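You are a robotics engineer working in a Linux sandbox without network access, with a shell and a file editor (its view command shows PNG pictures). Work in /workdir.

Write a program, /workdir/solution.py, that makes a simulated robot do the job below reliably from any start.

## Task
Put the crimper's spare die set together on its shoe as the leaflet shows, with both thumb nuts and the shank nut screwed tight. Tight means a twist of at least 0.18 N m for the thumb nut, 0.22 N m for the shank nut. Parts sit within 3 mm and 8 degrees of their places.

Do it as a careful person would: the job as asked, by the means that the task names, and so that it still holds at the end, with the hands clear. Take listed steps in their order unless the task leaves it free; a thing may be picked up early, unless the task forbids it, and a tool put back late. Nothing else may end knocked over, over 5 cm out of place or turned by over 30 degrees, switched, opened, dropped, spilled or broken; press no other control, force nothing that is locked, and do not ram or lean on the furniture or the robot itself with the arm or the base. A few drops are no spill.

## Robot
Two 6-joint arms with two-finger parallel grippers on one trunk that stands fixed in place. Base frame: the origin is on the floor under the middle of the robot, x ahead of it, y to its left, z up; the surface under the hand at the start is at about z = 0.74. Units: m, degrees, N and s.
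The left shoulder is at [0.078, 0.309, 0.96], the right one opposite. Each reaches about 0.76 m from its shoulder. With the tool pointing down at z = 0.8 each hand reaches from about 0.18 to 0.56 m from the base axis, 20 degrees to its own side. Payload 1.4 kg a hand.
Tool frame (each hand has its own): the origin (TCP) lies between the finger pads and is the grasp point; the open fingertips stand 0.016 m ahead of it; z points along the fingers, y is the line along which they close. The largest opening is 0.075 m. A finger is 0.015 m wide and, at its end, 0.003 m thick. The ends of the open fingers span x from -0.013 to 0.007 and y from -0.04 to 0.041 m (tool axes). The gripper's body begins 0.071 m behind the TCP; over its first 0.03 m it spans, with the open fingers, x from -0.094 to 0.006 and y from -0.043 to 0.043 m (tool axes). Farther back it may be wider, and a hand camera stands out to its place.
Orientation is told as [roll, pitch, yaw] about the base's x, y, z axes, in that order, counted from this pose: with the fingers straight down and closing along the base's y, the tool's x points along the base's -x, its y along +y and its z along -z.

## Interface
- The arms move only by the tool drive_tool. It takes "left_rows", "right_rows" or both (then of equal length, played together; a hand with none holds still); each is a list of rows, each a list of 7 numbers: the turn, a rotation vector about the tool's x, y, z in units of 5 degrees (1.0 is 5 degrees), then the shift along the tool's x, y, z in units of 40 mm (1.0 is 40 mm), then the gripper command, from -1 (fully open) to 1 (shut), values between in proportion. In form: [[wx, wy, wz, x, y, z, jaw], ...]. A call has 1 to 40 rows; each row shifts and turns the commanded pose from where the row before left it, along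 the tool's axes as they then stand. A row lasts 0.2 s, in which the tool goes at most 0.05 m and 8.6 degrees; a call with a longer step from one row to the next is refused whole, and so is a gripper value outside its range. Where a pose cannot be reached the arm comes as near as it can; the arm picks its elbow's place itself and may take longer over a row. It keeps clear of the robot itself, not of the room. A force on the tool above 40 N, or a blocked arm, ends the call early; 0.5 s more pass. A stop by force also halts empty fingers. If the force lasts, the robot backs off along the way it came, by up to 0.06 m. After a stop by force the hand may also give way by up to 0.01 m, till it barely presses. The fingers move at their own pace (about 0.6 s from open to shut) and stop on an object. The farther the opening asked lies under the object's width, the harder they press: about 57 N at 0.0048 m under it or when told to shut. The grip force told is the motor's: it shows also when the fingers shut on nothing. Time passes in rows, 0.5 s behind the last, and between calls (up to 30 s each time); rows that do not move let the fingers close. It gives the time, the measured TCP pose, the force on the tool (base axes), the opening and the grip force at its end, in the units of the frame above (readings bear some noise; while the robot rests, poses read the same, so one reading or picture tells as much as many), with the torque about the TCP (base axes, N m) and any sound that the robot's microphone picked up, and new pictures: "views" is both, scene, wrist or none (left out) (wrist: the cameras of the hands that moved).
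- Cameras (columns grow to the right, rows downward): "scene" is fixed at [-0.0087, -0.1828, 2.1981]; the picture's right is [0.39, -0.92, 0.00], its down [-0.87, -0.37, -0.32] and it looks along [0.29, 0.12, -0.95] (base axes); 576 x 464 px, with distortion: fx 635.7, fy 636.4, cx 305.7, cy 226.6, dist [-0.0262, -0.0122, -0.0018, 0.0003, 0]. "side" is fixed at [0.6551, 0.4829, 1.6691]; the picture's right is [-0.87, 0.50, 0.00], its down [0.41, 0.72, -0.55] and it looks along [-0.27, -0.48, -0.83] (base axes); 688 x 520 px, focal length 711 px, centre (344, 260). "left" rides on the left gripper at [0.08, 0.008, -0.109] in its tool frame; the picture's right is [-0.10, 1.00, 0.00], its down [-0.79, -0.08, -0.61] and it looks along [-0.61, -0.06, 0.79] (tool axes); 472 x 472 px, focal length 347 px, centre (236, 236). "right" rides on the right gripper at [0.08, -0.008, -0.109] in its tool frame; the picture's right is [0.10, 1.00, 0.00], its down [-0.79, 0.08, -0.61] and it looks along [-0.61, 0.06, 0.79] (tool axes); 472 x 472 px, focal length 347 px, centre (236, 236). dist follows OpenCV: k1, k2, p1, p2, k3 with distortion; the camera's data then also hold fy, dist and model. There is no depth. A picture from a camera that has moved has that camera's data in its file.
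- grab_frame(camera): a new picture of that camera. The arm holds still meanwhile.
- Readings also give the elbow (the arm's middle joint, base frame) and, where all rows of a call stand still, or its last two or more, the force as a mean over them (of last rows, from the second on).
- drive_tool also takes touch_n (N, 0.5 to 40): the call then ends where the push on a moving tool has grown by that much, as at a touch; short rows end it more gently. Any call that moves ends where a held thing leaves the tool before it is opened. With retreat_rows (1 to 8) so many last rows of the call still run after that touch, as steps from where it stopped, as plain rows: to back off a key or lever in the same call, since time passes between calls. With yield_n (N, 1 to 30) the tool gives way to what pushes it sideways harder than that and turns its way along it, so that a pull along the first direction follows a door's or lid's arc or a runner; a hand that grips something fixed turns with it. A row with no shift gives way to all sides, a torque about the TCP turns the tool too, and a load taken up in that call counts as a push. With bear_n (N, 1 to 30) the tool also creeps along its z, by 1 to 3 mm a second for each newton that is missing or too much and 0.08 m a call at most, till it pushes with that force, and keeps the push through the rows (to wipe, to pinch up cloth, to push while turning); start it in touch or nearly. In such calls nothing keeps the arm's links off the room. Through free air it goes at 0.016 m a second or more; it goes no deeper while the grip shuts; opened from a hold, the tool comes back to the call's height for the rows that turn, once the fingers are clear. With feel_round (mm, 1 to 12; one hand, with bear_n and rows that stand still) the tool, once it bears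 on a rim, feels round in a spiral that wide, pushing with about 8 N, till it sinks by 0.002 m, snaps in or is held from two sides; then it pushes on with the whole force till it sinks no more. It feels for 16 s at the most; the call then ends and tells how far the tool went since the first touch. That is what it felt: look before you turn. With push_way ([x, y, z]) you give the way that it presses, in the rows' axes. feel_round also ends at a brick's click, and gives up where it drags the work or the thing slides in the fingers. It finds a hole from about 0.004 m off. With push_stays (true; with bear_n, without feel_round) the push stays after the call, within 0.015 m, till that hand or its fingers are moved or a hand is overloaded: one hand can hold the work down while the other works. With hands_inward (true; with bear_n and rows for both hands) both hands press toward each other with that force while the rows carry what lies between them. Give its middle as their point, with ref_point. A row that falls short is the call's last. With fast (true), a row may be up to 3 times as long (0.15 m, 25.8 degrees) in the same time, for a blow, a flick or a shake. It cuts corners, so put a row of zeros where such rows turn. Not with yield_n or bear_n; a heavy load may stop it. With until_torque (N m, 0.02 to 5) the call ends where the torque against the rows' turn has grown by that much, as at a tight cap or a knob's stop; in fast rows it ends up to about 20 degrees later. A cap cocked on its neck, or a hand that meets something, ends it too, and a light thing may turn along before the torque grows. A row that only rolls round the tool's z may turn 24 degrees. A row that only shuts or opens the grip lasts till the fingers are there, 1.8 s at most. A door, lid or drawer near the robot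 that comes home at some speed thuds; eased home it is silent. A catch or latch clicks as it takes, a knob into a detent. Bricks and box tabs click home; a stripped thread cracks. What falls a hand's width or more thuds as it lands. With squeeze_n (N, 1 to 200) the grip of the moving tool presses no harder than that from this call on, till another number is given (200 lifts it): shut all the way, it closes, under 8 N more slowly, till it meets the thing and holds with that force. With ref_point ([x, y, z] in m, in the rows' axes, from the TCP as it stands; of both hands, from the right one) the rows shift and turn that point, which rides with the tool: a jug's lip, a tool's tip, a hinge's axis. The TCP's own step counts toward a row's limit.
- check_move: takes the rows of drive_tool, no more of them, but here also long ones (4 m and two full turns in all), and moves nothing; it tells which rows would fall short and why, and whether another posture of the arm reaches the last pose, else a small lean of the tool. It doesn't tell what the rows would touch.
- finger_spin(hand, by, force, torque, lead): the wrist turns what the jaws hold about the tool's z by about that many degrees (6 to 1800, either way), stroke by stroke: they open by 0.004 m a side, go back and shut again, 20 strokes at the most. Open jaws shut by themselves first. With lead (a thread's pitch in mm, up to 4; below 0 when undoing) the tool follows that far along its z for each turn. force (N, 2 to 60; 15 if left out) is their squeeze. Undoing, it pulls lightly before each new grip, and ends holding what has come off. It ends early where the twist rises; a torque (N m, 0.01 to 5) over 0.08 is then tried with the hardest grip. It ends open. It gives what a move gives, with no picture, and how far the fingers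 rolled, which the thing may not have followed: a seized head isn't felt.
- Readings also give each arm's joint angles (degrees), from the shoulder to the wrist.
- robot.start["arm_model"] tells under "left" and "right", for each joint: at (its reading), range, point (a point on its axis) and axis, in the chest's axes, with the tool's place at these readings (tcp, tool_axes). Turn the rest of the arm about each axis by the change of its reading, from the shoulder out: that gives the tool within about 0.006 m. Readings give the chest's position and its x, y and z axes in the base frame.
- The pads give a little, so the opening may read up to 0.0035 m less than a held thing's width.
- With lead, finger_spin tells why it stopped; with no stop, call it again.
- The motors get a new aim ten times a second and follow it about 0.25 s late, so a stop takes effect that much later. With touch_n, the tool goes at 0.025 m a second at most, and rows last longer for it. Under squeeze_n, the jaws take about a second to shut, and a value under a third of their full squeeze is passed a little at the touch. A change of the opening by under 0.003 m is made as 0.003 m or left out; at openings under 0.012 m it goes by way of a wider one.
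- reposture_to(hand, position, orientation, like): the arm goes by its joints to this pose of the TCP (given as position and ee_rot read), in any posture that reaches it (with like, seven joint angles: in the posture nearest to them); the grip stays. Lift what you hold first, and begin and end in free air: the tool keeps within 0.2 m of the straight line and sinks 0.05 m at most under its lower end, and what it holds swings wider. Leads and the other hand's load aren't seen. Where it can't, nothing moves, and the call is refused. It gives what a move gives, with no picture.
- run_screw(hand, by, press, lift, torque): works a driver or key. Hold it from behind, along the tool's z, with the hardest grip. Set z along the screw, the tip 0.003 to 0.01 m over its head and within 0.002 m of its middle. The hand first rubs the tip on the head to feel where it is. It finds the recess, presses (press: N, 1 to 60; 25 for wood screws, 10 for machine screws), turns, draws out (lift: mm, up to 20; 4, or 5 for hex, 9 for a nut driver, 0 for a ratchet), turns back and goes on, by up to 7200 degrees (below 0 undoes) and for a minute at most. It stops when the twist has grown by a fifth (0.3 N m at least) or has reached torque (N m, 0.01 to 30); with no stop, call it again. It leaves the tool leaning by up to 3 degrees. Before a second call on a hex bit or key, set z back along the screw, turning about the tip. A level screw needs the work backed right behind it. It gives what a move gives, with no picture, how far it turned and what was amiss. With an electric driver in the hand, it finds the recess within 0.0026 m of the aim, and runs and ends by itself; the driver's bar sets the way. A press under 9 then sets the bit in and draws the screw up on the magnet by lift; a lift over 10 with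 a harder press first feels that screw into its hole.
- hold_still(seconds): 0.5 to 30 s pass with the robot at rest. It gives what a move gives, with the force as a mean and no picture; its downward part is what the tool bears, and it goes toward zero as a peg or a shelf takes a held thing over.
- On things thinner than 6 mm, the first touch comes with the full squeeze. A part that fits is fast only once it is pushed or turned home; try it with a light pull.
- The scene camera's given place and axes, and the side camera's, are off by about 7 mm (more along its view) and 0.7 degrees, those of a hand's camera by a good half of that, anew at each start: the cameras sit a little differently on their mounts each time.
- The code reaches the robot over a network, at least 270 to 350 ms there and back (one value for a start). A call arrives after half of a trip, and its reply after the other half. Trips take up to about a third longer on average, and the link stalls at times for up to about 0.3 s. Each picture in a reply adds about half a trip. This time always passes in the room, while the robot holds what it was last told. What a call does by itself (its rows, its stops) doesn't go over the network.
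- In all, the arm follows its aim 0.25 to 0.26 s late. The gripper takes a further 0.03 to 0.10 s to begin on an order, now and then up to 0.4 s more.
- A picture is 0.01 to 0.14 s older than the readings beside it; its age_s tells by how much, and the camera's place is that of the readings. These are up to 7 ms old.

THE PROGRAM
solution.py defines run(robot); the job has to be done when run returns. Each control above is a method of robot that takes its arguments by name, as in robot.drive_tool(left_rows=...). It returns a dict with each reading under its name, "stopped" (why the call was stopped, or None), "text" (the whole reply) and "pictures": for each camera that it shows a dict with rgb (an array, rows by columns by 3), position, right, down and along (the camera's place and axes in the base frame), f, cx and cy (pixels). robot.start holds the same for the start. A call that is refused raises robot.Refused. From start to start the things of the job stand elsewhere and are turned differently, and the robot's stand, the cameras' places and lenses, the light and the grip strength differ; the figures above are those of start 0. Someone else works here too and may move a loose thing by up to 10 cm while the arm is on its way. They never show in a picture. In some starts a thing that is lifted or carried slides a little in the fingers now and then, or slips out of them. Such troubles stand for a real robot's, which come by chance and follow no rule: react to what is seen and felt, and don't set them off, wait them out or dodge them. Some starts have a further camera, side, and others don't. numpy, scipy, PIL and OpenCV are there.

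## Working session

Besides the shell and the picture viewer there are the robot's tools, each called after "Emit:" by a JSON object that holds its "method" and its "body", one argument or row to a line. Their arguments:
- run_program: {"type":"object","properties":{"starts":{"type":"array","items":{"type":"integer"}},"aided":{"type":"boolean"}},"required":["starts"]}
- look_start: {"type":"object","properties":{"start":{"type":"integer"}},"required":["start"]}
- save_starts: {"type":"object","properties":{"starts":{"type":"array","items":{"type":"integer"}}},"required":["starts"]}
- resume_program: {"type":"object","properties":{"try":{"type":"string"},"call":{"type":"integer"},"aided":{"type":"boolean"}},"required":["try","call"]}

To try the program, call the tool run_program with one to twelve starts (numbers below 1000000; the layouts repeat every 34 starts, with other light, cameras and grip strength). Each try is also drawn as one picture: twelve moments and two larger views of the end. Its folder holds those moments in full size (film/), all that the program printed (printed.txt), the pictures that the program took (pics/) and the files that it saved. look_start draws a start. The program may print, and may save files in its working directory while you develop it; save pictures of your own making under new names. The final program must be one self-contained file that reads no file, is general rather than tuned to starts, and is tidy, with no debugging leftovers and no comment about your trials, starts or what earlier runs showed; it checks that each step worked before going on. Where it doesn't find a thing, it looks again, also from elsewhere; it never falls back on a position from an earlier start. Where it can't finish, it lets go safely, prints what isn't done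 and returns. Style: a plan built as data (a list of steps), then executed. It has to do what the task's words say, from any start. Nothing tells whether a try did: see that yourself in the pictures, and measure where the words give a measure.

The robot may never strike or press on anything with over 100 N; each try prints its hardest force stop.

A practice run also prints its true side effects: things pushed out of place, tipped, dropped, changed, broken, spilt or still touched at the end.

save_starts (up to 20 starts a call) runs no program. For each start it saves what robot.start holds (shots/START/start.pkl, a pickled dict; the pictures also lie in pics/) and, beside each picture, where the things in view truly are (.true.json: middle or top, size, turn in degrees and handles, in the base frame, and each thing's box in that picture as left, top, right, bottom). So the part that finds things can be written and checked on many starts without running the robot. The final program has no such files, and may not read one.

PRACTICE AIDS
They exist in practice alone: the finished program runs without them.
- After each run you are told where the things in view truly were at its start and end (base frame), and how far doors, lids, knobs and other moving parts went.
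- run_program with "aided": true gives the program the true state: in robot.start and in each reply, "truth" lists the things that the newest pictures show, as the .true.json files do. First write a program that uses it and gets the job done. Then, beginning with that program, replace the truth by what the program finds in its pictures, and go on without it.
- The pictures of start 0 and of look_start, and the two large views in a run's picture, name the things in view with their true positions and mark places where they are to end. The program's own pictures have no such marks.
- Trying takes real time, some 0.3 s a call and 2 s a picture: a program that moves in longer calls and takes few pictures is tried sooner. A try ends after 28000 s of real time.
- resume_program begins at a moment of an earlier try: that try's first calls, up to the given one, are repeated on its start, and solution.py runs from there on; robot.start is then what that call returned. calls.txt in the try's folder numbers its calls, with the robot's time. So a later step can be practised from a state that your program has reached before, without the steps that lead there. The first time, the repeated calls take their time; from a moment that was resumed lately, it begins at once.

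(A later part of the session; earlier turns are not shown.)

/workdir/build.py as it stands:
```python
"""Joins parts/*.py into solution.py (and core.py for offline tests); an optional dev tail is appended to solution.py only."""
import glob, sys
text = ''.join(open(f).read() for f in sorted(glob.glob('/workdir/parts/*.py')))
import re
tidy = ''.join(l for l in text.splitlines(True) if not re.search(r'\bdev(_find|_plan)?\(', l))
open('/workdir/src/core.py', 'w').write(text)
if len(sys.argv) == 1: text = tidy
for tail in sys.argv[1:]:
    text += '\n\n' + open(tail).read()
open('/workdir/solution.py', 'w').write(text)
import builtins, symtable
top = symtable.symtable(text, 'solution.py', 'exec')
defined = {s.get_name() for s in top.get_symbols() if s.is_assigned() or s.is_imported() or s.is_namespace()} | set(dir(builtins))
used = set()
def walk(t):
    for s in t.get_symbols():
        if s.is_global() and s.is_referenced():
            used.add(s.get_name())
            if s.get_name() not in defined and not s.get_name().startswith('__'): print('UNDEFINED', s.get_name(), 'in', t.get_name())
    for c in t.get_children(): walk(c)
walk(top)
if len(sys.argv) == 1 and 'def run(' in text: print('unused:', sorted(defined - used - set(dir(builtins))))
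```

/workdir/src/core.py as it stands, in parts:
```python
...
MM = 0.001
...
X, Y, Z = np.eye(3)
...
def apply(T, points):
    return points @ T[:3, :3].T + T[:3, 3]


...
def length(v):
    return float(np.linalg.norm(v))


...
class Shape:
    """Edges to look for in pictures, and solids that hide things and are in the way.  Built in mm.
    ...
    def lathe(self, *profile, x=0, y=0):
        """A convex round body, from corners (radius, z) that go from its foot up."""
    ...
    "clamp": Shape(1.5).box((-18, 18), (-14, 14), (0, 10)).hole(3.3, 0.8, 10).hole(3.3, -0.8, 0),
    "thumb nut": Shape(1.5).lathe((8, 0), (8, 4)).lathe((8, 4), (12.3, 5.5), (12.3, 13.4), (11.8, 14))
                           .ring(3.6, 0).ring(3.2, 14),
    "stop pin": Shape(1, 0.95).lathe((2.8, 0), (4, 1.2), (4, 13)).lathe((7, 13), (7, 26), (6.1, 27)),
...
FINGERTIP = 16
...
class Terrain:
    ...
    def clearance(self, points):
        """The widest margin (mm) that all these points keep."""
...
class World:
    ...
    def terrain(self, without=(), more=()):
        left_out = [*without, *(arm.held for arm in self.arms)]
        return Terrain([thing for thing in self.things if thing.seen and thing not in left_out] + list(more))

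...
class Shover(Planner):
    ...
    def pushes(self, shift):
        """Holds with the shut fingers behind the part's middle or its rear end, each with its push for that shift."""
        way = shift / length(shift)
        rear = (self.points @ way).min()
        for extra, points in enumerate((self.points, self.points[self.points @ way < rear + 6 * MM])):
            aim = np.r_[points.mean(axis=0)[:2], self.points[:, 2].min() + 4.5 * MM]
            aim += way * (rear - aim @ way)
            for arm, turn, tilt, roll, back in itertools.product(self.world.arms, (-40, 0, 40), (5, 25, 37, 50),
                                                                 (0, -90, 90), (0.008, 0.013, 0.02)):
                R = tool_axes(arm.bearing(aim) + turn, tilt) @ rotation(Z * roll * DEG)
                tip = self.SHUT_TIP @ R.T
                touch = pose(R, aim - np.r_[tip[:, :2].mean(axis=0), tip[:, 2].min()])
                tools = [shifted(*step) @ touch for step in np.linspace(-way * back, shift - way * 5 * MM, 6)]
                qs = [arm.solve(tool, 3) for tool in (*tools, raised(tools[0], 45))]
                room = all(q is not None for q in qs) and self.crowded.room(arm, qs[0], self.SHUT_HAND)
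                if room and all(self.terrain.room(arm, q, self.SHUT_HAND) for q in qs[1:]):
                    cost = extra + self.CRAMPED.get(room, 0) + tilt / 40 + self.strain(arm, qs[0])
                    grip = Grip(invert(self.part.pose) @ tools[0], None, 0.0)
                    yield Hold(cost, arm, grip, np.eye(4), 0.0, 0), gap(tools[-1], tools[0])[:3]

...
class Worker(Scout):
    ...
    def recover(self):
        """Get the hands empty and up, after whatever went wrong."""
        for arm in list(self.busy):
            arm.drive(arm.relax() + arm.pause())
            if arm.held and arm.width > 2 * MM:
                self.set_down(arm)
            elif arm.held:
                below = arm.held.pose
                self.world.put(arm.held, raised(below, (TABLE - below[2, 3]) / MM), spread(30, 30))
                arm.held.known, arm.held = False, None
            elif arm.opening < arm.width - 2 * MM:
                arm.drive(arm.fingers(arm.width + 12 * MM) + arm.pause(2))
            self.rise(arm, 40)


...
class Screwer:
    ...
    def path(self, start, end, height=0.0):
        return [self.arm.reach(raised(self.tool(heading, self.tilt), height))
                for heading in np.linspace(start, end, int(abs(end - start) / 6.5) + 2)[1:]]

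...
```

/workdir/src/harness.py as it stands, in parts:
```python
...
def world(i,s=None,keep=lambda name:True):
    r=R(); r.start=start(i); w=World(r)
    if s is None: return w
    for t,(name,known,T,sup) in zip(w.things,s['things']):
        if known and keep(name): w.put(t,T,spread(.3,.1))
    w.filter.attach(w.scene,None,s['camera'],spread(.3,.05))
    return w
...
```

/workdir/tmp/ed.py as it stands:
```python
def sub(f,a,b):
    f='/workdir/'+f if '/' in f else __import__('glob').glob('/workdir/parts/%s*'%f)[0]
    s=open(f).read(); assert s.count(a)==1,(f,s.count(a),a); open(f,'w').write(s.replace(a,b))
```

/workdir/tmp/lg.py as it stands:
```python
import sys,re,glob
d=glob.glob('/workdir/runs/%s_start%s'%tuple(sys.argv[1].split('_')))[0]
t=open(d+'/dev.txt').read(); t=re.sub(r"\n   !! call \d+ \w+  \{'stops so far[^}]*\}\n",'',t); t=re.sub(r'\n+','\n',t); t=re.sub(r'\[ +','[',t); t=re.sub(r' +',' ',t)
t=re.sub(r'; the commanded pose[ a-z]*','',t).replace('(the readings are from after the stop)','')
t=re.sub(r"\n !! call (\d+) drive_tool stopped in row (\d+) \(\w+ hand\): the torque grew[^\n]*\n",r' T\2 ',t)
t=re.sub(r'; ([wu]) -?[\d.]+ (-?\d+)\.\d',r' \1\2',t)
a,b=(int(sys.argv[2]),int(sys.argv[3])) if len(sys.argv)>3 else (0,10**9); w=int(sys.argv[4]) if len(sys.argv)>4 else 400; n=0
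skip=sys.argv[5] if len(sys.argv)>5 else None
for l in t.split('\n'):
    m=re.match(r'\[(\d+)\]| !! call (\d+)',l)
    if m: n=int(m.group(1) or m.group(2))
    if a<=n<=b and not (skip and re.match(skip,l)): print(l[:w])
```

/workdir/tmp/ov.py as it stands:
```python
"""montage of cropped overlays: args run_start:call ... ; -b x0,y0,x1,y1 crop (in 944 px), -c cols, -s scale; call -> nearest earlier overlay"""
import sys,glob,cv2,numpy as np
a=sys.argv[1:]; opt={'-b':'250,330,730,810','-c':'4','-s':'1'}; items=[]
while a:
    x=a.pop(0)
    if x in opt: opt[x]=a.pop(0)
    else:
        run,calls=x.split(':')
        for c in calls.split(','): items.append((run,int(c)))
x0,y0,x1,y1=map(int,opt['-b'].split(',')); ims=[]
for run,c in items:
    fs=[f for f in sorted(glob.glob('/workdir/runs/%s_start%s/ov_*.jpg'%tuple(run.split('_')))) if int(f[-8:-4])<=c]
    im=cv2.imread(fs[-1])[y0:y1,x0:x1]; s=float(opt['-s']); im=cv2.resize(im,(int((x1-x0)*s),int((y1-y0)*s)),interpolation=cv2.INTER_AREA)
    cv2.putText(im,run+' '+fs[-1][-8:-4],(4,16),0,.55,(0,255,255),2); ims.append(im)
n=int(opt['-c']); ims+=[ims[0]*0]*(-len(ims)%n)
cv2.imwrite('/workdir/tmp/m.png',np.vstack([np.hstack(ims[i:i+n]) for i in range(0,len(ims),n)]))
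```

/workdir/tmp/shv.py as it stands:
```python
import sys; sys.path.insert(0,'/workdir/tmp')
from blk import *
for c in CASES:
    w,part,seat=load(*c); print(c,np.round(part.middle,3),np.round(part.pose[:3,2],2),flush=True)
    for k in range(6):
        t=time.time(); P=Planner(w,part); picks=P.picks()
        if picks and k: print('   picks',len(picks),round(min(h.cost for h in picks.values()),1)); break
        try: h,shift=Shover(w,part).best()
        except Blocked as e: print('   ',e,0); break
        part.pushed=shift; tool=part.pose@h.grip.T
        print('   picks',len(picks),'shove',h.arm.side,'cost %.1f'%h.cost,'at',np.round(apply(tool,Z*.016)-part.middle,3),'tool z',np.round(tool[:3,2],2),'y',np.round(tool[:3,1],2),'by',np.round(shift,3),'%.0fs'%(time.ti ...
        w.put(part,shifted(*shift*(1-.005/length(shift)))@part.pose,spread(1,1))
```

Emit:
{"method": "run_program", "body": {
  "starts": [340,341,346,348],
  "aided": true
}}

```text
start 340: the program ran to its end; ended at 1537 s after 633 calls; force stops 0; side effects: none; picture: runs/042_start340/film.png
truly, at the start (base frame, m): die block middle [0.33, -0.025, 0.751], turned -141.0 degrees; die clamp middle [0.293, -0.155, 0.745], turned 105.0 degrees; guide pillar middle [0.374, 0.202, 0.794], turned -85.0 degrees; die spring middle [0.651, 0.164, 0.762], turned 100.0 degrees; die clamp middle [0.252, -0.231, 0.745], turned -107.0 degrees; guide pillar middle [0.381, 0.112, 0.794], turned -85.0 degrees; die spring middle [0.455, 0.067, 0.762], turned 119.0 degrees; strip stop pin middle [0.434, 0.267, 0.753], turned 73.0 degrees; punch plate middle [0.528, -0.388, 0.763], turned 100.0 degrees; curling punch middle [0.255, -0.007, 0.763], turned -169.0 degrees; thumb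 nut middle [0.351, -0.1, 0.747], turned -93.0 degrees; thumb nut middle [0.386, -0.542, 0.747], turned 0.0 degrees; shank nut middle [0.254, -0.44, 0.757], turned -132.0 degrees; die parts board middle [0.372, -0.345, 0.744], turned -90.0 degrees; pin holder middle [0.338, 0.154, 0.754], turned -85.0 degrees; plate rest middle [0.529, -0.329, 0.747], turned -86.0 degrees
truly, at the end (base frame, m): die block middle [0.437, -0.08, 0.769], turned -90.0 degrees; die clamp middle [0.438, -0.048, 0.769], turned 89.0 degrees; guide pillar middle [0.437, -0.156, 0.79], turned -33.0 degrees; die spring middle [0.436, -0.157, 0.786], turned -119.0 degrees; die clamp middle [0.437, -0.111, 0.769], turned -90.0 degrees; guide pillar middle [0.437, -0.004, 0.79], turned -101.0 degrees; die spring middle [0.436, -0.003, 0.786], turned 106.0 degrees; strip stop pin middle [0.4, -0.08, 0.764], turned 74.0 degrees; punch plate middle [0.436, -0.08, 0.819], turned -90.0 degrees; curling punch middle [0.435, -0.08, 0.815], turned 154.0 degrees; thumb nut middle [0.437, -0.049, 0.787], turned -17.0 degrees; thumb nut middle [0.437, -0.111, 0.787], turned -51.0 degrees; shank nut middle [0.436, -0.08, 0.848], turned 163.0 degrees; die parts board middle [0.372, -0.345, 0.744], turned -90.0 degrees
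[39] die block in its pocket: the die block is not where it was
[93] clamp on the left stud: the right arm stopped: stopped in row 5 (right hand): the held thing left the tool; the commanded pose is now the measured one
[288] pillar in the left hole: the left arm stopped: the held thing was let fall
[320] pillar in the right hole: the left arm stopped: the held thing was let fall
[385] spring over the right pillar: the left arm stopped: the held thing was let fall
cpu 530

start 341: the program ran to its end; ended at 3704 s after 882 calls; force stops 0; side effects: none; picture: runs/042_start341/film.png
truly, at the start (base frame, m): die block middle [0.408, -0.36, 0.751], turned 138.0 degrees; die clamp middle [0.252, -0.157, 0.745], turned 3.0 degrees; guide pillar middle [0.49, 0.362, 0.794], turned -82.0 degrees; die spring middle [0.503, 0.094, 0.762], turned -118.0 degrees; die clamp middle [0.436, -0.186, 0.753], turned 109.0 degrees; guide pillar middle [0.503, 0.273, 0.794], turned -82.0 degrees; die spring middle [0.247, 0.114, 0.762], turned 81.0 degrees; strip stop pin middle [0.491, 0.006, 0.753], turned -15.0 degrees; punch plate middle [0.317, -0.01, 0.754], turned 140.0 degrees; curling punch middle [0.365, 0.441, 0.763], turned -167.0 degrees; thumb nut middle [0.318, 0.133, 0.747], turned -153.0 degrees; thumb nut middle [0.366, -0.201, 0.755], turned -43.0 degrees; shank nut middle [0.289, -0.16, 0.757], turned -178.0 degrees; die parts board middle [0.381, -0.178, 0.744], turned -89.0 degrees; pin holder middle [0.457, 0.312, 0.754], turned -82.0 degrees; plate rest middle [0.517, -0.195, 0.747], turned -90.0 degrees
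truly, at the end (base frame, m): 
[94] clamp on the left stud: the right arm stopped: the held thing was let fall
[163] clamp on the right stud: the left arm stopped: the held thing was let fall
[294] stop pin in the front hole: the left arm stopped: the held thing was let fall
[440] stop pin in the front hole: the stop pin can be neither taken nor pushed
[476] stop pin in the front hole: the stop pin can be neither taken nor pushed
[571] stop pin in the front hole: the stop pin can be neither taken nor pushed
[681] stop pin in the front hole: the stop pin can be neither taken nor pushed
[774] stop pin in the front hole: the stop pin can be neither taken nor pushed
[879] stop pin in the front hole: the stop pin can be neither taken nor pushed
[879] Stopped, because the stop pin can be neither taken nor pushed.  Not done: stop pin in the front hole; pillar in the left hole; pillar in the right hole; spring over the left pillar; spring over the right pillar; punch plate on the pillars; punch through the boss; shank nut tight on the boss.
cpu 2214

start 346: the program ran to its end; ended at 2204 s after 956 calls; force stops 0; side effects: none; picture: runs/042_start346/film.png
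truly, at the start (base frame, m): die block middle [0.522, -0.073, 0.759], turned 115.0 degrees; die clamp middle [0.423, 0.103, 0.745], turned 47.0 degrees; guide pillar middle [0.577, 0.381, 0.794], turned -104.0 degrees; die spring middle [0.36, 0.346, 0.762], turned 3.0 degrees; die clamp middle [0.351, -0.257, 0.745], turned 177.0 degrees; guide pillar middle [0.556, 0.293, 0.794], turned -104.0 degrees; die spring middle [0.357, 0.219, 0.762], turned 40.0 degrees; strip stop pin middle [0.41, 0.293, 0.753], turned -172.0 degrees; punch plate middle [0.62, -0.325, 0.761], turned 103.0 degrees; curling punch middle [0.676, 0.366, 0.763], turned -139.0 degrees; thumb nut middle [0.446, 0.013, 0.747], turned 44.0 degrees; thumb nut middle [0.462, -0.381, 0.747], turned -42.0 degrees; shank nut middle [0.326, -0.181, 0.757], turned 24.0 degrees; pin holder middle [0.528, 0.346, 0.754], turned -104.0 degrees; die parts board middle [0.472, -0.195, 0.744], turned -90.0 degrees
truly, at the end (base frame, m): die block middle [0.537, 0.07, 0.769], turned 90.0 degrees; die clamp middle [0.536, 0.102, 0.769], turned 90.0 degrees; guide pillar middle [0.537, -0.006, 0.79], turned -146.0 degrees; die spring middle [0.537, -0.005, 0.786], turned -155.0 degrees; die clamp middle [0.537, 0.038, 0.769], turned -90.0 degrees; guide pillar middle [0.537, 0.146, 0.79], turned -157.0 degrees; die spring middle [0.537, 0.147, 0.786], turned 146.0 degrees; strip stop pin middle [0.5, 0.07, 0.764], turned 55.0 degrees; punch plate middle [0.538, 0.071, 0.819], turned 90.0 degrees; curling punch middle [0.537, 0.071, 0.815], turned -107.0 degrees; thumb nut middle [0.537, 0.101, 0.787], turned -105.0 degrees; thumb nut middle [0.537, 0.039, 0.787], turned -45.0 degrees; shank nut middle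 [0.538, 0.071, 0.848], turned -66.0 degrees
[61] die block in its pocket: the right arm stopped: the held thing was let fall
[116] die block in its pocket: the left arm stopped: the held thing was let fall
[144] die block in its pocket: the left arm stopped: the held thing was let fall
[280] clamp on the right stud: the left arm stopped: the held thing was let fall
[427] thumb nut tight on the right stud: the right arm stopped: the held thing was let fall
[590] pillar in the right hole: the left arm stopped: the held thing was let fall
[597] pillar in the right hole: the pillar can be neither taken nor pushed
[658] spring over the right pillar: the left arm stopped: the held thing was let fall
[739] punch plate on the pillars: the right arm stopped: the held thing was let fall
[811] punch through the boss: the left arm stopped: the held thing was let fall
cpu 795

start 348: the program ran to its end; ended at 3935 s after 1381 calls; force stops 0; side effects: none; picture: runs/042_start348/film.png
truly, at the start (base frame, m): die block middle [0.284, -0.272, 0.757], turned 111.0 degrees; die clamp middle [0.28, -0.152, 0.745], turned -160.0 degrees; guide pillar middle [0.536, 0.275, 0.794], turned -87.0 degrees; die spring middle [0.514, 0.04, 0.762], turned 20.0 degrees; die clamp middle [0.398, -0.497, 0.745], turned 40.0 degrees; guide pillar middle [0.541, 0.185, 0.794], turned -87.0 degrees; die spring middle [0.34, -0.004, 0.762], turned 127.0 degrees; strip stop pin middle [0.502, -0.005, 0.747], turned -76.0 degrees; punch plate middle [0.518, -0.185, 0.757], turned -102.0 degrees; curling punch middle [0.43, 0.175, 0.763], turned -173.0 degrees; thumb nut middle [0.567, -0.447, 0.747], turned 8.0 degrees; thumb nut middle [0.278, -0.425, 0.747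], turned 117.0 degrees; shank nut middle [0.35, -0.113, 0.757], turned -100.0 degrees; die parts board middle [0.372, -0.345, 0.744], turned -90.0 degrees; plate rest middle [0.535, -0.322, 0.747], turned -89.0 degrees; pin holder middle [0.499, 0.227, 0.754], turned -87.0 degrees
truly, at the end (base frame, m): die block middle [0.437, -0.08, 0.769], turned 91.0 degrees; die clamp middle [0.438, -0.05, 0.769], turned -88.0 degrees; guide pillar middle [0.437, -0.156, 0.789], turned -124.0 degrees; die spring middle [0.271, -0.139, 0.753], turned -155.0 degrees; die clamp middle [0.437, -0.111, 0.769], turned 90.0 degrees; guide pillar middle [0.275, -0.147, 0.752], turned -154.0 degrees; die spring middle [0.433, -0.002, 0.786], turned -26.0 degrees; strip stop pin middle [0.4, -0.08, 0.764], turned -58.0 degrees; punch plate middle [0.518, -0.185, 0.757], turned -102.0 degrees; curling punch middle [0.43, 0.175, 0.763], turned -173.0 degrees; thumb nut middle [0.437, -0.111, 0.787], turned -56.0 degrees; thumb nut middle [0.437, -0.049, 0.787], turned 162.0 degrees; shank nut middle [0.319, -0.152, 0.756], turned -138.0 degrees; die parts board middle [0.372, -0.345, 0.744], turned -90.0 degrees
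[54] die block in its pocket: the right arm stopped: the held thing was let fall
[56] die block in its pocket: the right arm stopped: stopped in row 3 (right hand): the held thing left the tool; the commanded pose is now the measured one
[190] thumb nut tight on the left stud: the right arm stopped: the held thing was let fall
[257] thumb nut tight on the left stud: the right arm stopped: out of reach
[349] stop pin in the front hole: the right arm stopped: the held thing was let fall
[564] spring over the left pillar: the left arm stopped: the held thing was let fall
[742] spring over the left pillar: the left arm stopped: the held thing was let fall
[1378] Stopped, because the spring is not to be found.  Not done: spring over the right pillar; punch plate on the pillars; punch through the boss; shank nut tight on the boss.
cpu 1567
```

```bash
cd /workdir; for s in 340 341 346 348; do echo == $s; python tmp/lg.py 042_$s 0 2000 230 'weak|extra' | grep -a "SHOVE\|DROP\|FOUND.*\(pin\|pillar\|spring\|block\|nut\|clamp\|punch\)" | awk 'NR>13' | cut -c1-170 | head -42; done
```

```text
== 340
[44] FOUND die block 0.68/0.68 at [0.252, -0.048, 0.751] tilt 0 sits 196.8 -18.3 48.8; 
[99] FOUND clamp 0.78/0.78 at [0.3, -0.154, 0.745] tilt 1 (at); sits 183.1 -23.7 14.7; 
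[288] t=555 DROP pillar [0.45 -0. 0.82] width 0.0; 
[293] FOUND pillar 0.81/0.81 at [0.449, -0.001, 0.787] tilt 0 (at); sits 2.7 -3.2 0.4; sits 0.3 -0.4 0.3; 
[320] t=626 DROP pillar [0.45 -0.16 0.82] width 0.0; 
[325] FOUND pillar 0.85/0.85 at [0.451, -0.155, 0.787] tilt 1 (at); sits 5.3 -3.2 1.4; sits 0.8 -0.4 0.5; 
[385] t=774 DROP spring [0.47 -0.13 0.89] width 0.0; 
[417] FOUND spring 0.56/0.61 at [0.548, -0.039, 0.753] tilt 90 sits 135.7 -11.3 89.7; 
SHOVE spring left [548.2 -39.4 753.6] by [-15.3 -86.7 0. ] cost 1.0; 
[448] FOUND spring 0.56/0.60 at [0.546, -0.11, 0.753] tilt 87 sits 104.5 -12.4 87.4; 
== 341
[94] t=300 DROP clamp [0.45 -0.06 0.81] width 0.0; 
[99] FOUND clamp 0.66/0.68 at [0.448, -0.084, 0.752] tilt 1 sits 190.6 -17.4 66.5; 
SHOVE clamp right [447.6 -84.3 752.1] by [-72.8 -61.1 0. ] cost 0.2; 
[115] FOUND clamp 0.70/0.70 at [0.396, -0.121, 0.75] tilt 2 sits 232.0 -19.2 28.3; 
[163] t=444 DROP clamp [0.44 0.04 0.81] width 0.0; 
[168] FOUND clamp 0.70/0.72 at [0.473, 0.025, 0.769] tilt 1 sits 34.9 -0.1 33.4; 
SHOVE clamp left [472.8 25.4 769.7] by [-72.8 -61.1 0. ] cost 0.2; 
[188] FOUND clamp 0.69/0.74 at [0.412, -0.016, 0.768] tilt 1 sits 67.7 -0.8 66.1; 
[294] t=724 DROP stop pin [0.5 0.01 0.79] width 0.0; 
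[299] FOUND stop pin 0.67/0.67 at [0.497, 0.013, 0.754] tilt 2 (at); sits 108.5 -11.0 2.1; 
SHOVE stop pin right [497.3 13.4 753.6] by [-3.5 19.7 0. ] cost 1.8; 
[335] FOUND stop pin 0.69/0.69 at [0.498, 0.03, 0.747] tilt 91 sits 107.5 -3.8 91.3; 
[356] FOUND stop pin 0.71/0.71 at [0.498, 0.031, 0.747] tilt 91 (at); sits 107.1 -3.6 90.6; 
SHOVE stop pin left [497.6 30.9 747.5] by [-4.7 26.6 0. ] cost 1.8; 
[397] FOUND stop pin 0.54/0.60 at [0.497, 0.037, 0.747] tilt 91 sits 98.9 -3.7 91.6; 
SHOVE stop pin right [496.7 36.6 747.6] by [15.3 -86.7 0. ] cost 5.9; 
[438] FOUND stop pin 0.55/0.67 at [0.492, 0.009, 0.745] tilt 91 sits 113.1 -5.3 91.0; 
[474] FOUND stop pin 0.62/0.62 at [0.492, 0.011, 0.747] tilt 90 (at); sits 112.0 -3.5 90.4; 
[566] FOUND stop pin 0.51/0.55 at [0.492, 0.011, 0.748] tilt 87 sits 112.1 -3.9 87.1; 
[679] FOUND stop pin 0.67/0.67 at [0.492, 0.01, 0.747] tilt 89 (at); sits 112.3 -4.2 89.4; 
[769] FOUND stop pin 0.52/0.55 at [0.492, 0.01, 0.747] tilt 86 sits 112.5 -4.9 86.1; 
[877] FOUND stop pin 0.67/0.67 at [0.492, 0.01, 0.747] tilt 89 (at); sits 112.1 -4.1 89.2; 
== 346
[61] t=162 DROP die block [0.54 0.08 0.78] width 23.0; 
[73] FOUND die block 0.73/0.73 at [0.362, 0.131, 0.752] tilt 0 (at); sits 186.1 -17.1 60.2; 
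SHOVE die block left [362.1 131. 751. ] by [-47.5 -82.3 0. ] cost 1.3; 
[93] FOUND die block 0.70/0.77 at [0.324, 0.101, 0.751] tilt 0 sits 216.2 -18.7 16.8; 
[116] t=267 DROP die block [0.54 0.07 0.78] width 23.0; 
[127] FOUND die block 0.64/0.64 at [0.362, -0.037, 0.755] tilt 1 (at); sits 210.6 -13.9 60.7; 
[144] t=324 DROP die block [0.55 0.07 0.83] width 0.0; 
[149] FOUND die block 0.79/0.86 at [0.507, 0.04, 0.772] tilt 1 sits 48.8 2.3 10.9; 
[280] t=611 DROP clamp [0.54 0.04 0.82] width 0.0; 
[285] FOUND clamp 0.75/0.81 at [0.499, 0.038, 0.769] tilt 1 sits 41.0 -0.3 13.0; 
SHOVE clamp left [499.1 37.9 768.9] by [-44. 76.2 0. ] cost 1.8; 
[308] FOUND clamp 0.67/0.70 at [0.475, 0.047, 0.75] tilt 46 sits 60.3 -17.3 46.3; 
[365] FOUND spring 0.93/0.93 at [0.356, 0.225, 0.764] tilt 0 (at); sits 0.1 -0.4 1.1; sits 0.7 -0.1 0.4; 
[427] t=1019 DROP thumb nut [0.54 0.05 0.78] width 23.7; 
[439] FOUND thumb nut 0.74/0.74 at [0.364, 0.136, 0.745] tilt 1 (at); sits 196.8 -36.4 0.7; 
SHOVE thumb nut left [363.6 135.6 745.8] by [67.4 56.6 0. ] cost 1.3; 
[457] FOUND thumb nut 0.81/0.81 at [0.426, 0.164, 0.747] tilt 0 sits 163.5 -34.2 0.1; 
[590] t=1324 DROP pillar [0.55 -0. 0.82] width 0.0; 
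[595] FOUND pillar 0.87/0.87 at [0.545, -0.001, 0.787] tilt 2 (at); sits 6.6 -3.8 1.5; 
[658] t=1473 DROP spring [0.45 0.16 0.82] width 0.0; 
[663] FOUND spring 0.80/0.80 at [0.441, 0.158, 0.761] tilt 0 sits 185.0 -25.8 0.2; 
SHOVE spring left [441.3 158. 761.4] by [-47.5 -82.3 0. ] cost 0.5; 
[682] FOUND spring 0.79/0.79 at [0.414, 0.087, 0.761] tilt 0 sits 152.4 -26.0 0.3; 
[739] t=1666 DROP punch plate [0.57 0.05 0.89] width 0.0; 
[745] FOUND punch plate 0.78/0.78 at [0.604, -0.012, 0.75] tilt 0 sits 110.7 -69.5 4.1; 
SHOVE punch plate right [604.3 -10.7 750.1] by [15.3 86.7 0. ] cost 1.8; 
[762] FOUND punch plate 0.79/0.80 at [0.61, 0.054, 0.75] tilt 0 sits 75.2 -68.7 5.0; 
[811] t=1845 DROP punch [0.67 0.38 0.8 ] width 0.0; 
[816] FOUND punch 0.80/0.80 at [0.672, 0.378, 0.762] tilt 1 (at); sits 328.5 -52.7 0.9; 
SHOVE punch left [672.8 377.8 763.1] by [-47.5 -82.3 0. ] cost 2.1; 
[834] FOUND punch 0.73/0.77 at [0.669, 0.317, 0.747] tilt 84 sits 280.8 -47.5 85.7; 
[838] FOUND punch 0.73/0.73 at [0.67, 0.317, 0.746] tilt 83 (at); sits 281.3 -48.5 84.8; 
SHOVE punch left [670.2 316.9 746.1] by [-67.4 -56.6 0. ] cost 2.1; 
[856] FOUND punch 0.69/0.73 at [0.618, 0.275, 0.746] tilt 83 sits 232.8 -49.1 83.1; 
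SHOVE punch left [617.4 274.9 746.6] by [-15.3 -86.7 0. ] cost 1.8; 
[873] FOUND punch 0.68/0.72 at [0.607, 0.237, 0.746] tilt 84 sits 194.7 -48.8 84.0; 
SHOVE punch left [606.9 236.6 745.8] by [-88. 0. 0.] cost 2.1; 
[891] FOUND punch 0.78/0.83 at [0.547, 0.253, 0.746] tilt 82 sits 189.3 -49.2 85.8; 
== 348
[54] t=158 DROP die block [0.27 -0.07 0.77] width 23.2; 
[62] FOUND die block 0.66/0.66 at [0.276, -0.065, 0.751] tilt 0 sits 159.8 -18.1 88.8; 
SHOVE die block left [276.2 -65.1 751.3] by [15.3 86.7 0. ] cost 1.3; 
[80] FOUND die block 0.66/0.66 at [0.281, -0.0, 0.751] tilt 0 sits 174.6 -18.2 79.5; 
[190] t=427 DROP thumb nut [0.45 -0.05 0.8 ] width 8.1; 
[251] FOUND thumb nut 0.52/0.56 at [0.292, 0.086, 0.752] tilt 89 sits 204.1 -21.8 89.0; 
SHOVE thumb nut right [291.4 86.9 753.1] by [88. 0. 0.] cost 0.5; 
[349] t=936 DROP stop pin [0.29 0.09 0.74] width 12.4; 
[362] FOUND stop pin 0.62/0.62 at [0.287, 0.085, 0.747] tilt 91 sits 188.7 -3.8 94.0; 
SHOVE stop pin right [287.5 84.6 748.1] by [89.3 32.5 0. ] cost 0.5; 
[387] FOUND stop pin 0.60/0.60 at [0.308, 0.116, 0.747] tilt 92 sits 207.7 -3.3 95.6; 
[564] t=1389 DROP spring [0.43 -0.01 0.83] width 14.9; 
[575] FOUND shank nut 0.63/0.66 at [0.313, -0.155, 0.756] tilt 114 
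[742] t=1885 DROP spring [0.43 -0.01 0.83] width 0.0; 
[799] FOUND spring 0.67/0.71 at [0.426, 0.113, 0.753] tilt 90 sits 129.8 -11.4 95.1; 
SHOVE spring left [427.3 112.7 753.2] by [-82.7 30.1 0. ] cost 1.3; 
[930] FOUND spring 0.61/0.67 at [0.365, 0.114, 0.753] tilt 84 
```

```bash
cd /workdir && python tmp/ov.py 042_341:301,337,358,399,440,476 -c 3 -s 0.7; python tmp/lg.py 042_348 185 260 200 | head -30 | cut -c1-170;  python tmp/lg.py 042_348 560 745 200 'weak|extra' | head -30 | cut -c1-200
```

```text
[190] t=427 DROP thumb nut [0.45 -0.05 0.8 ] width 8.1; 
[190] thumb nut tight on the left stud: the right arm stopped: the held thing was let fall
in 0 22.5; in 0 16.1; in 0 15.7; in 0 15.7; 
[206] weak thumb nut 0.48/0.52 at [0.292, 0.086, 0.752] tilt 91 
[218] weak thumb nut 0.50/0.54 at [0.291, 0.088, 0.753] tilt 91 
[251] FOUND thumb nut 0.52/0.56 at [0.292, 0.086, 0.752] tilt 89 sits 204.1 -21.8 89.0; 
SHOVE thumb nut right [291.4 86.9 753.1] by [88. 0. 0.] cost 0.5; 
 !! call 257 drive_tool {'right hand out of reach, approached as far as the arm can': "row 28 (row 28: the arm would meet the robot's body; short by 0.005 m and 0.0 degre
[257] thumb nut tight on the left stud: the right arm stopped: out of reach
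sits 204.7 -21.0 89.6; 
[564] t=1389 DROP spring [0.43 -0.01 0.83] width 14.9; 
[564] spring over the left pillar: the left arm stopped: the held thing was let fall
in 0 37.6; in 0 37.2; 
[575] FORGOT shank nut; 
[575] FOUND shank nut 0.63/0.66 at [0.313, -0.155, 0.756] tilt 114 
[597] extra thumb nut 0.51/0.67 at [0.28, -0.177, 0.752] tilt 90 sits 96.7 -22.8 0.1; 
[714] t=1823 PICK spring left direct tilt 15 cost 0.1 opening 44.0; 
[727] place direct cost 0.7 drop 0 width 24.8 slid [0.6 -0.2 -0.1 0.1 -0.5 0.1]; over [-1.2 0.9 73.2 0.4 -0. -0.3]; in 0 63.8; in 0 53.9; 
[742] t=1885 DROP spring [0.43 -0.01 0.83] width 0.0; 
[742] spring over the left pillar: the left arm stopped: the held thing was let fall
```

View /workdir/tmp/m.png

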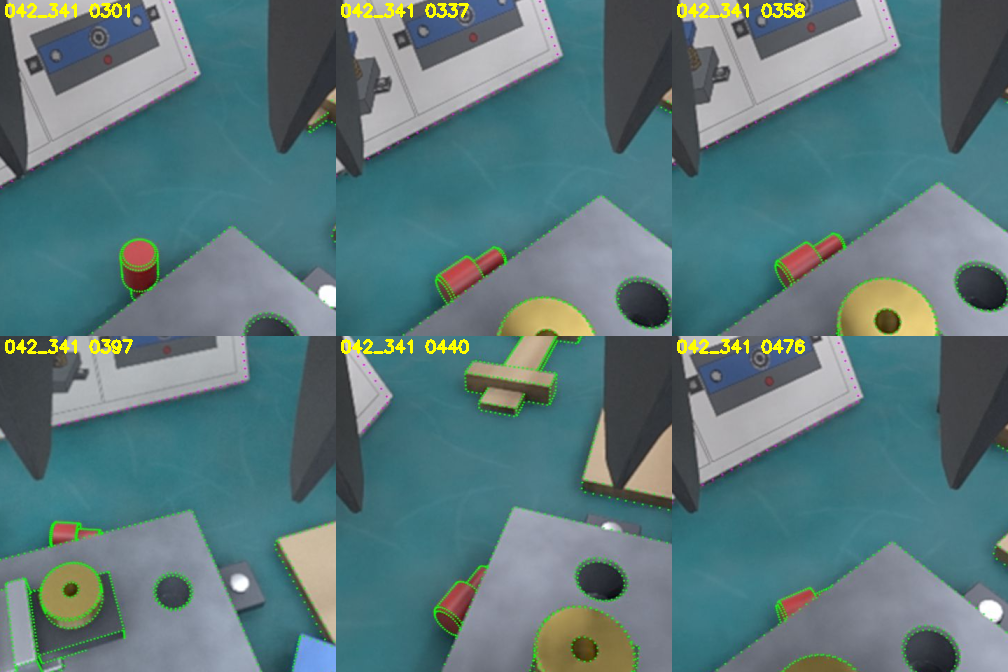

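```bash
cd /workdir && python tmp/zoom.py "thumb nut" 0.292,0.086,0.752 042_348:206,218,251,253,259 0.365,0.114,0.753 042_348:930; python tmp/lg.py 042_348 253 350 250 'weak|extra' | cut -c1-250
```

```text
 !! call 257 drive_tool {'right hand out of reach, approached as far as the arm can': "row 28 (row 28: the arm would meet the robot's body; short by 0.005 m and 0.0 degrees)"}
[257] thumb nut tight on the left stud: the right arm stopped: out of reach
sits 204.7 -21.0 89.6; 
[269] t=734 PICK thumb nut right direct tilt 50 cost 2.2 opening 42.6; 
[282] place direct cost 4.3 drop 4.5 width 23.6 slid [0.1 -0.1 0.4 -0.1 0.1 -0.1]; over [0.3 0.8 8.3 0.5 -0.1 -0.5]; in 0 5.1; sits 0.2 6.2 0.4; sits 0.2 6.2 0.4; 
[294] done: thumb nut tight on the left stud
sits 360.7 -34.1 0.1; 
[297] t=820 PICK thumb nut right direct tilt 15 cost 1.0 opening 42.6; 
[310] place direct cost 1.3 drop 4.5 width 23.9 slid [-2.5 -0.1 -2.6 0.2 -0.2 0. ]; over [-0.7 -0.2 11.2 0.4 0.3 -0.3]; in 0 5.6; in 0 5.5; sits 0.1 6.1 0.8; sits 0.1 6.1 0.8; 
[323] done: thumb nut tight on the right stud
sits 113.9 -4.7 93.7; 
[326] t=874 PICK stop pin right via tilt 22 cost 1.8 opening 32.0; 
[339] place via cost 1.5 drop 0 width 12.4 slid [-0.8 -0.2 0.9 0.1 0.4 -0.4]; over [0.3 -1.5 1.9 -0.2 0.1 -0.2]; 
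[349] t=936 DROP stop pin [0.29 0.09 0.74] width 12.4; 
[349] stop pin in the front hole: the right arm stopped: the held thing was let fall
in 0 19.2; in 0 9.3; in 0 -0.9; in 0 -3.0; in 0 -3.1; in 0 -3.1; 
```

View /workdir/tmp/m.png

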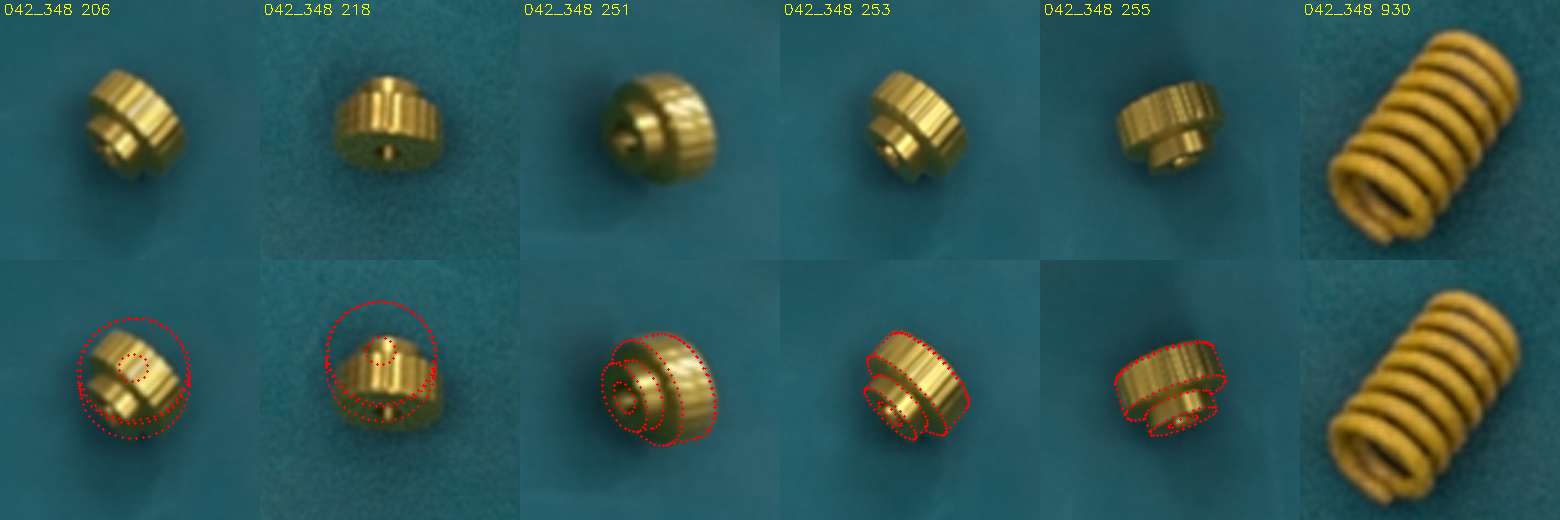

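```bash
cd /workdir && python - <<'E'
import sys; sys.path.insert(0,'tmp')
from ed import sub
sub('20','''"thumb nut": Shape(1.5).lathe((8, 0), (8, 4)).lathe((8, 4), (12.3, 5.5), (12.3, 13.4), (11.8, 14))
                           .ring''','''"thumb nut": Shape(1.5, 0.92).lathe((8, 0), (8, 4)).lathe((8, 4), (12.3, 5.5), (12.3, 13.4), (11.8, 14))
                                 .ring''')
sub('70','''        """Holds with the shut fingers behind the part's middle or its rear end, each with its push for that shift."""
        way = shift / length(shift)
        rear = (self.points @ way).min()
        for extra, points in enumerate((self.points, self.points[self.points @ way < rear + 6 * MM])):
            aim = np.r_[points.mean(axis=0)[:2], self.points[:, 2].min() + 4.5 * MM]
            aim += way * (rear - aim @ way)
''','''        """Holds with the shut fingers behind the part's middle or about its rear end, each with its push."""
        way = shift / length(shift)
        rear, aside = (self.points @ way).min(), np.cross(Z, way) * 5 * MM
        end = self.points[self.points @ way < rear + 6 * MM].mean(axis=0)
        for extra, aim in ((0, self.points.mean(axis=0)), (1, end), (2, end + aside), (2, end - aside)):
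            aim = np.r_[(aim + way * (rear - aim @ way))[:2], self.points[:, 2].min() + 4.5 * MM]
''')
sub('80','''        """Get the hands empty and up, after whatever went wrong."""''','''        """Get the hands empty and up, after whatever went wrong.

        Fingers that have lost a part may have shut on what it was to go over, and must not carry that off.
        """''')
sub('80','''            if arm.held and arm.width > 2 * MM:
''','''            aloft = self.world.terrain().clearance(apply(arm.pose, Z[None] * FINGERTIP * MM)) > 3
            if arm.held and (arm.gripping or aloft and arm.width > 2 * MM):
''')
sub('80','''            elif arm.opening < arm.width - 2 * MM:
''','''            if arm.opening < arm.width - 2 * MM:
''')
sub('tmp/blk.py',"CASES=[","CASES=[('042_341',476,'stop pin'),")
E
python build.py dev/hooks.py; timeout 280 python tmp/shv.py | head -8
```

```text
('042_341', 476, 'stop pin') [0.492 0.011 0.748] [ 0.23  0.97 -0.  ]
   picks 0 shove right cost 5.3 at [ 0.006  0.024 -0.001] tool z [ 0.1   0.41 -0.91] y [0.21 0.88 0.42] by [ 0.014 -0.082  0.   ] 10s
   picks 31 1.8
('041_306', 288, 'stop pin') [ 0.42  -0.058  0.771] [0.52 0.85 0.  ]
   picks 0 shove right cost 1.3 at [-0.006 -0.033 -0.002] tool z [ 0.07  0.05 -1.  ] y [-0.84 -0.54 -0.09] by [0.016 0.094 0.   ] 14s
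   picks 187 1.7
('041_310', 466, 'spring') [0.646 0.032 0.753] [ 0.91  0.42 -0.02]
   picks 0 shove left cost 4.2 at [ 0.02   0.032 -0.007] tool z [ 0.56 -0.23 -0.8 ] y [-0.74  0.3  -0.6 ] by [-0.015 -0.087  0.   ] 5sTraceback (most recent call last):
  File "/workdir/tmp/shv.py", line 4, in <module>
    w,part,seat=load(*c); print(c,np.round(part.middle,3),np.round(part.pose[:3,2],2),flush=True)
                          ~~~~~^^^^^^^^^^^^^^^^^^^^^^^^^^^^^^^^^^^^^^^^^^^^^^^^^^^^^^^^^^^^^^^^^^
BrokenPipeError: [Errno 32] Broken pipe
Exception ignored on flushing sys.stdout:
BrokenPipeError: [Errno 32] Broken pipe
```

```bash
cd /workdir && python build.py && grep -c "dev" solution.py; awk 'length>130' solution.py | head; cp -r parts tmp/parts_043
```

```text
unused: ['run']
1
        if world.missing([kind]) and U[2, 3] < 0.4 and all(length(other.middle - middle) > 0.015 for other in world.known([kind])):
```

Emit:
{"method": "run_program", "body": {
  "starts": [399,406]
}}

```text
start 399: the program ran to its end; ended at 2127 s after 982 calls; force stops 0; side effects: none; picture: runs/043_start399/film.png
truly, at the start (base frame, m): die block middle [0.443, -0.228, 0.759], turned 46.0 degrees; die clamp middle [0.71, -0.247, 0.745], turned -157.0 degrees; guide pillar middle [0.502, 0.344, 0.794], turned -93.0 degrees; die spring middle [0.35, 0.285, 0.762], turned -138.0 degrees; die clamp middle [0.552, -0.439, 0.745], turned -117.0 degrees; guide pillar middle [0.497, 0.254, 0.794], turned -93.0 degrees; die spring middle [0.429, -0.077, 0.762], turned -11.0 degrees; strip stop pin middle [0.662, 0.022, 0.753], turned 40.0 degrees; punch plate middle [0.572, -0.262, 0.764], turned -96.0 degrees; curling punch middle [0.602, 0.347, 0.763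], turned 141.0 degrees; thumb nut middle [0.608, 0.081, 0.747], turned -22.0 degrees; thumb nut middle [0.615, -0.108, 0.747], turned 76.0 degrees; shank nut middle [0.502, -0.323, 0.765], turned -84.0 degrees; pin holder middle [0.46, 0.302, 0.754], turned -93.0 degrees; die parts board middle [0.462, -0.242, 0.744], turned -79.0 degrees
truly, at the end (base frame, m): die block middle [0.537, 0.02, 0.769], turned 90.0 degrees; die clamp middle [0.538, 0.052, 0.769], turned -89.0 degrees; guide pillar middle [0.536, -0.056, 0.79], turned -133.0 degrees; die spring middle [0.536, -0.056, 0.786], turned 90.0 degrees; die clamp middle [0.537, -0.011, 0.769], turned -89.0 degrees; guide pillar middle [0.537, 0.096, 0.79], turned -124.0 degrees; die spring middle [0.536, 0.096, 0.786], turned -24.0 degrees; strip stop pin middle [0.5, 0.02, 0.764], turned 59.0 degrees; punch plate middle [0.536, 0.02, 0.819], turned 89.0 degrees; curling punch middle [0.536, 0.02, 0.815], turned 100.0 degrees; thumb nut middle [0.537, 0.051, 0.781], turned -85.0 degrees; thumb nut middle [0.537, -0.011, 0.781], turned 132.0 degrees; shank nut middle [0.536, 0.02, 0.843], turned -147.0 degrees
done: die block in its pocket
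done: clamp on the left stud
done: clamp on the right stud
done: thumb nut tight on the left stud
done: thumb nut tight on the right stud
done: stop pin in the front hole
done: pillar in the left hole
done: pillar in the right hole
done: spring over the left pillar
done: spring over the right pillar
done: punch plate on the pillars
done: punch through the boss
done: shank nut tight on the boss

start 406: the program ran to its end; ended at 2006 s after 926 calls; force stops 0; side effects: none; picture: runs/043_start406/film.png
truly, at the start (base frame, m): die block middle [0.268, -0.415, 0.756], turned 94.0 degrees; die clamp middle [0.292, -0.127, 0.745], turned 72.0 degrees; guide pillar middle [0.36, 0.285, 0.794], turned -94.0 degrees; die spring middle [0.533, 0.157, 0.762], turned -11.0 degrees; die clamp middle [0.636, -0.274, 0.745], turned -169.0 degrees; guide pillar middle [0.354, 0.195, 0.794], turned -94.0 degrees; die spring middle [0.579, 0.365, 0.762], turned -26.0 degrees; strip stop pin middle [0.398, 0.349, 0.753], turned -25.0 degrees; punch plate middle [0.509, -0.236, 0.764], turned 88.0 degrees; curling punch middle [0.281, -0.058, 0.763], turned -10.0 degrees; thumb nut middle [0.338, -0.019, 0.747], turned 172.0 degrees; thumb nut middle [0.242, -0.261, 0.747], turned 38.0 degrees; shank nut middle [0.494, -0.416, 0.757], turned -179.0 degrees; die parts board middle [0.358, -0.305, 0.744], turned -90.0 degrees; pin holder middle [0.317, 0.243, 0.754], turned -94.0 degrees; plate rest middle [0.534, -0.26, 0.747], turned -90.0 degrees
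truly, at the end (base frame, m): die block middle [0.437, -0.03, 0.769], turned 90.0 degrees; die clamp middle [0.436, 0.001, 0.769], turned 90.0 degrees; guide pillar middle [0.436, -0.106, 0.79], turned 134.0 degrees; die spring middle [0.438, 0.046, 0.786], turned -89.0 degrees; die clamp middle [0.437, -0.061, 0.769], turned -90.0 degrees; guide pillar middle [0.438, 0.046, 0.79], turned -102.0 degrees; die spring middle [0.436, -0.106, 0.786], turned -73.0 degrees; strip stop pin middle [0.4, -0.03, 0.764], turned -56.0 degrees; punch plate middle [0.437, -0.03, 0.819], turned -92.0 degrees; curling punch middle [0.437, -0.031, 0.815], turned -10.0 degrees; thumb nut middle [0.437, 0.001, 0.781], turned -146.0 degrees; thumb nut middle [0.437, -0.061, 0.781], turned 56.0 degrees; shank nut middle [0.437, -0.03, 0.843], turned 124.0 degrees; die parts board middle [0.358, -0.305, 0.744], turned -90.0 degrees; pin holder middle [0.317, 0.243, 0.754], turned -94.0 degrees
done: die block in its pocket
clamp on the left stud: the clamp is not where it was
done: clamp on the left stud
done: clamp on the right stud
done: thumb nut tight on the left stud
done: thumb nut tight on the right stud
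done: stop pin in the front hole
done: pillar in the left hole
done: pillar in the right hole
done: spring over the left pillar
done: spring over the right pillar
done: punch plate on the pillars
done: punch through the boss
done: shank nut tight on the boss
```

```bash
cd /workdir && cp solution.py tmp/solution_tidy_043.py && python build.py dev/hooks.py dev/drops.py
```

```text
(no output)
```

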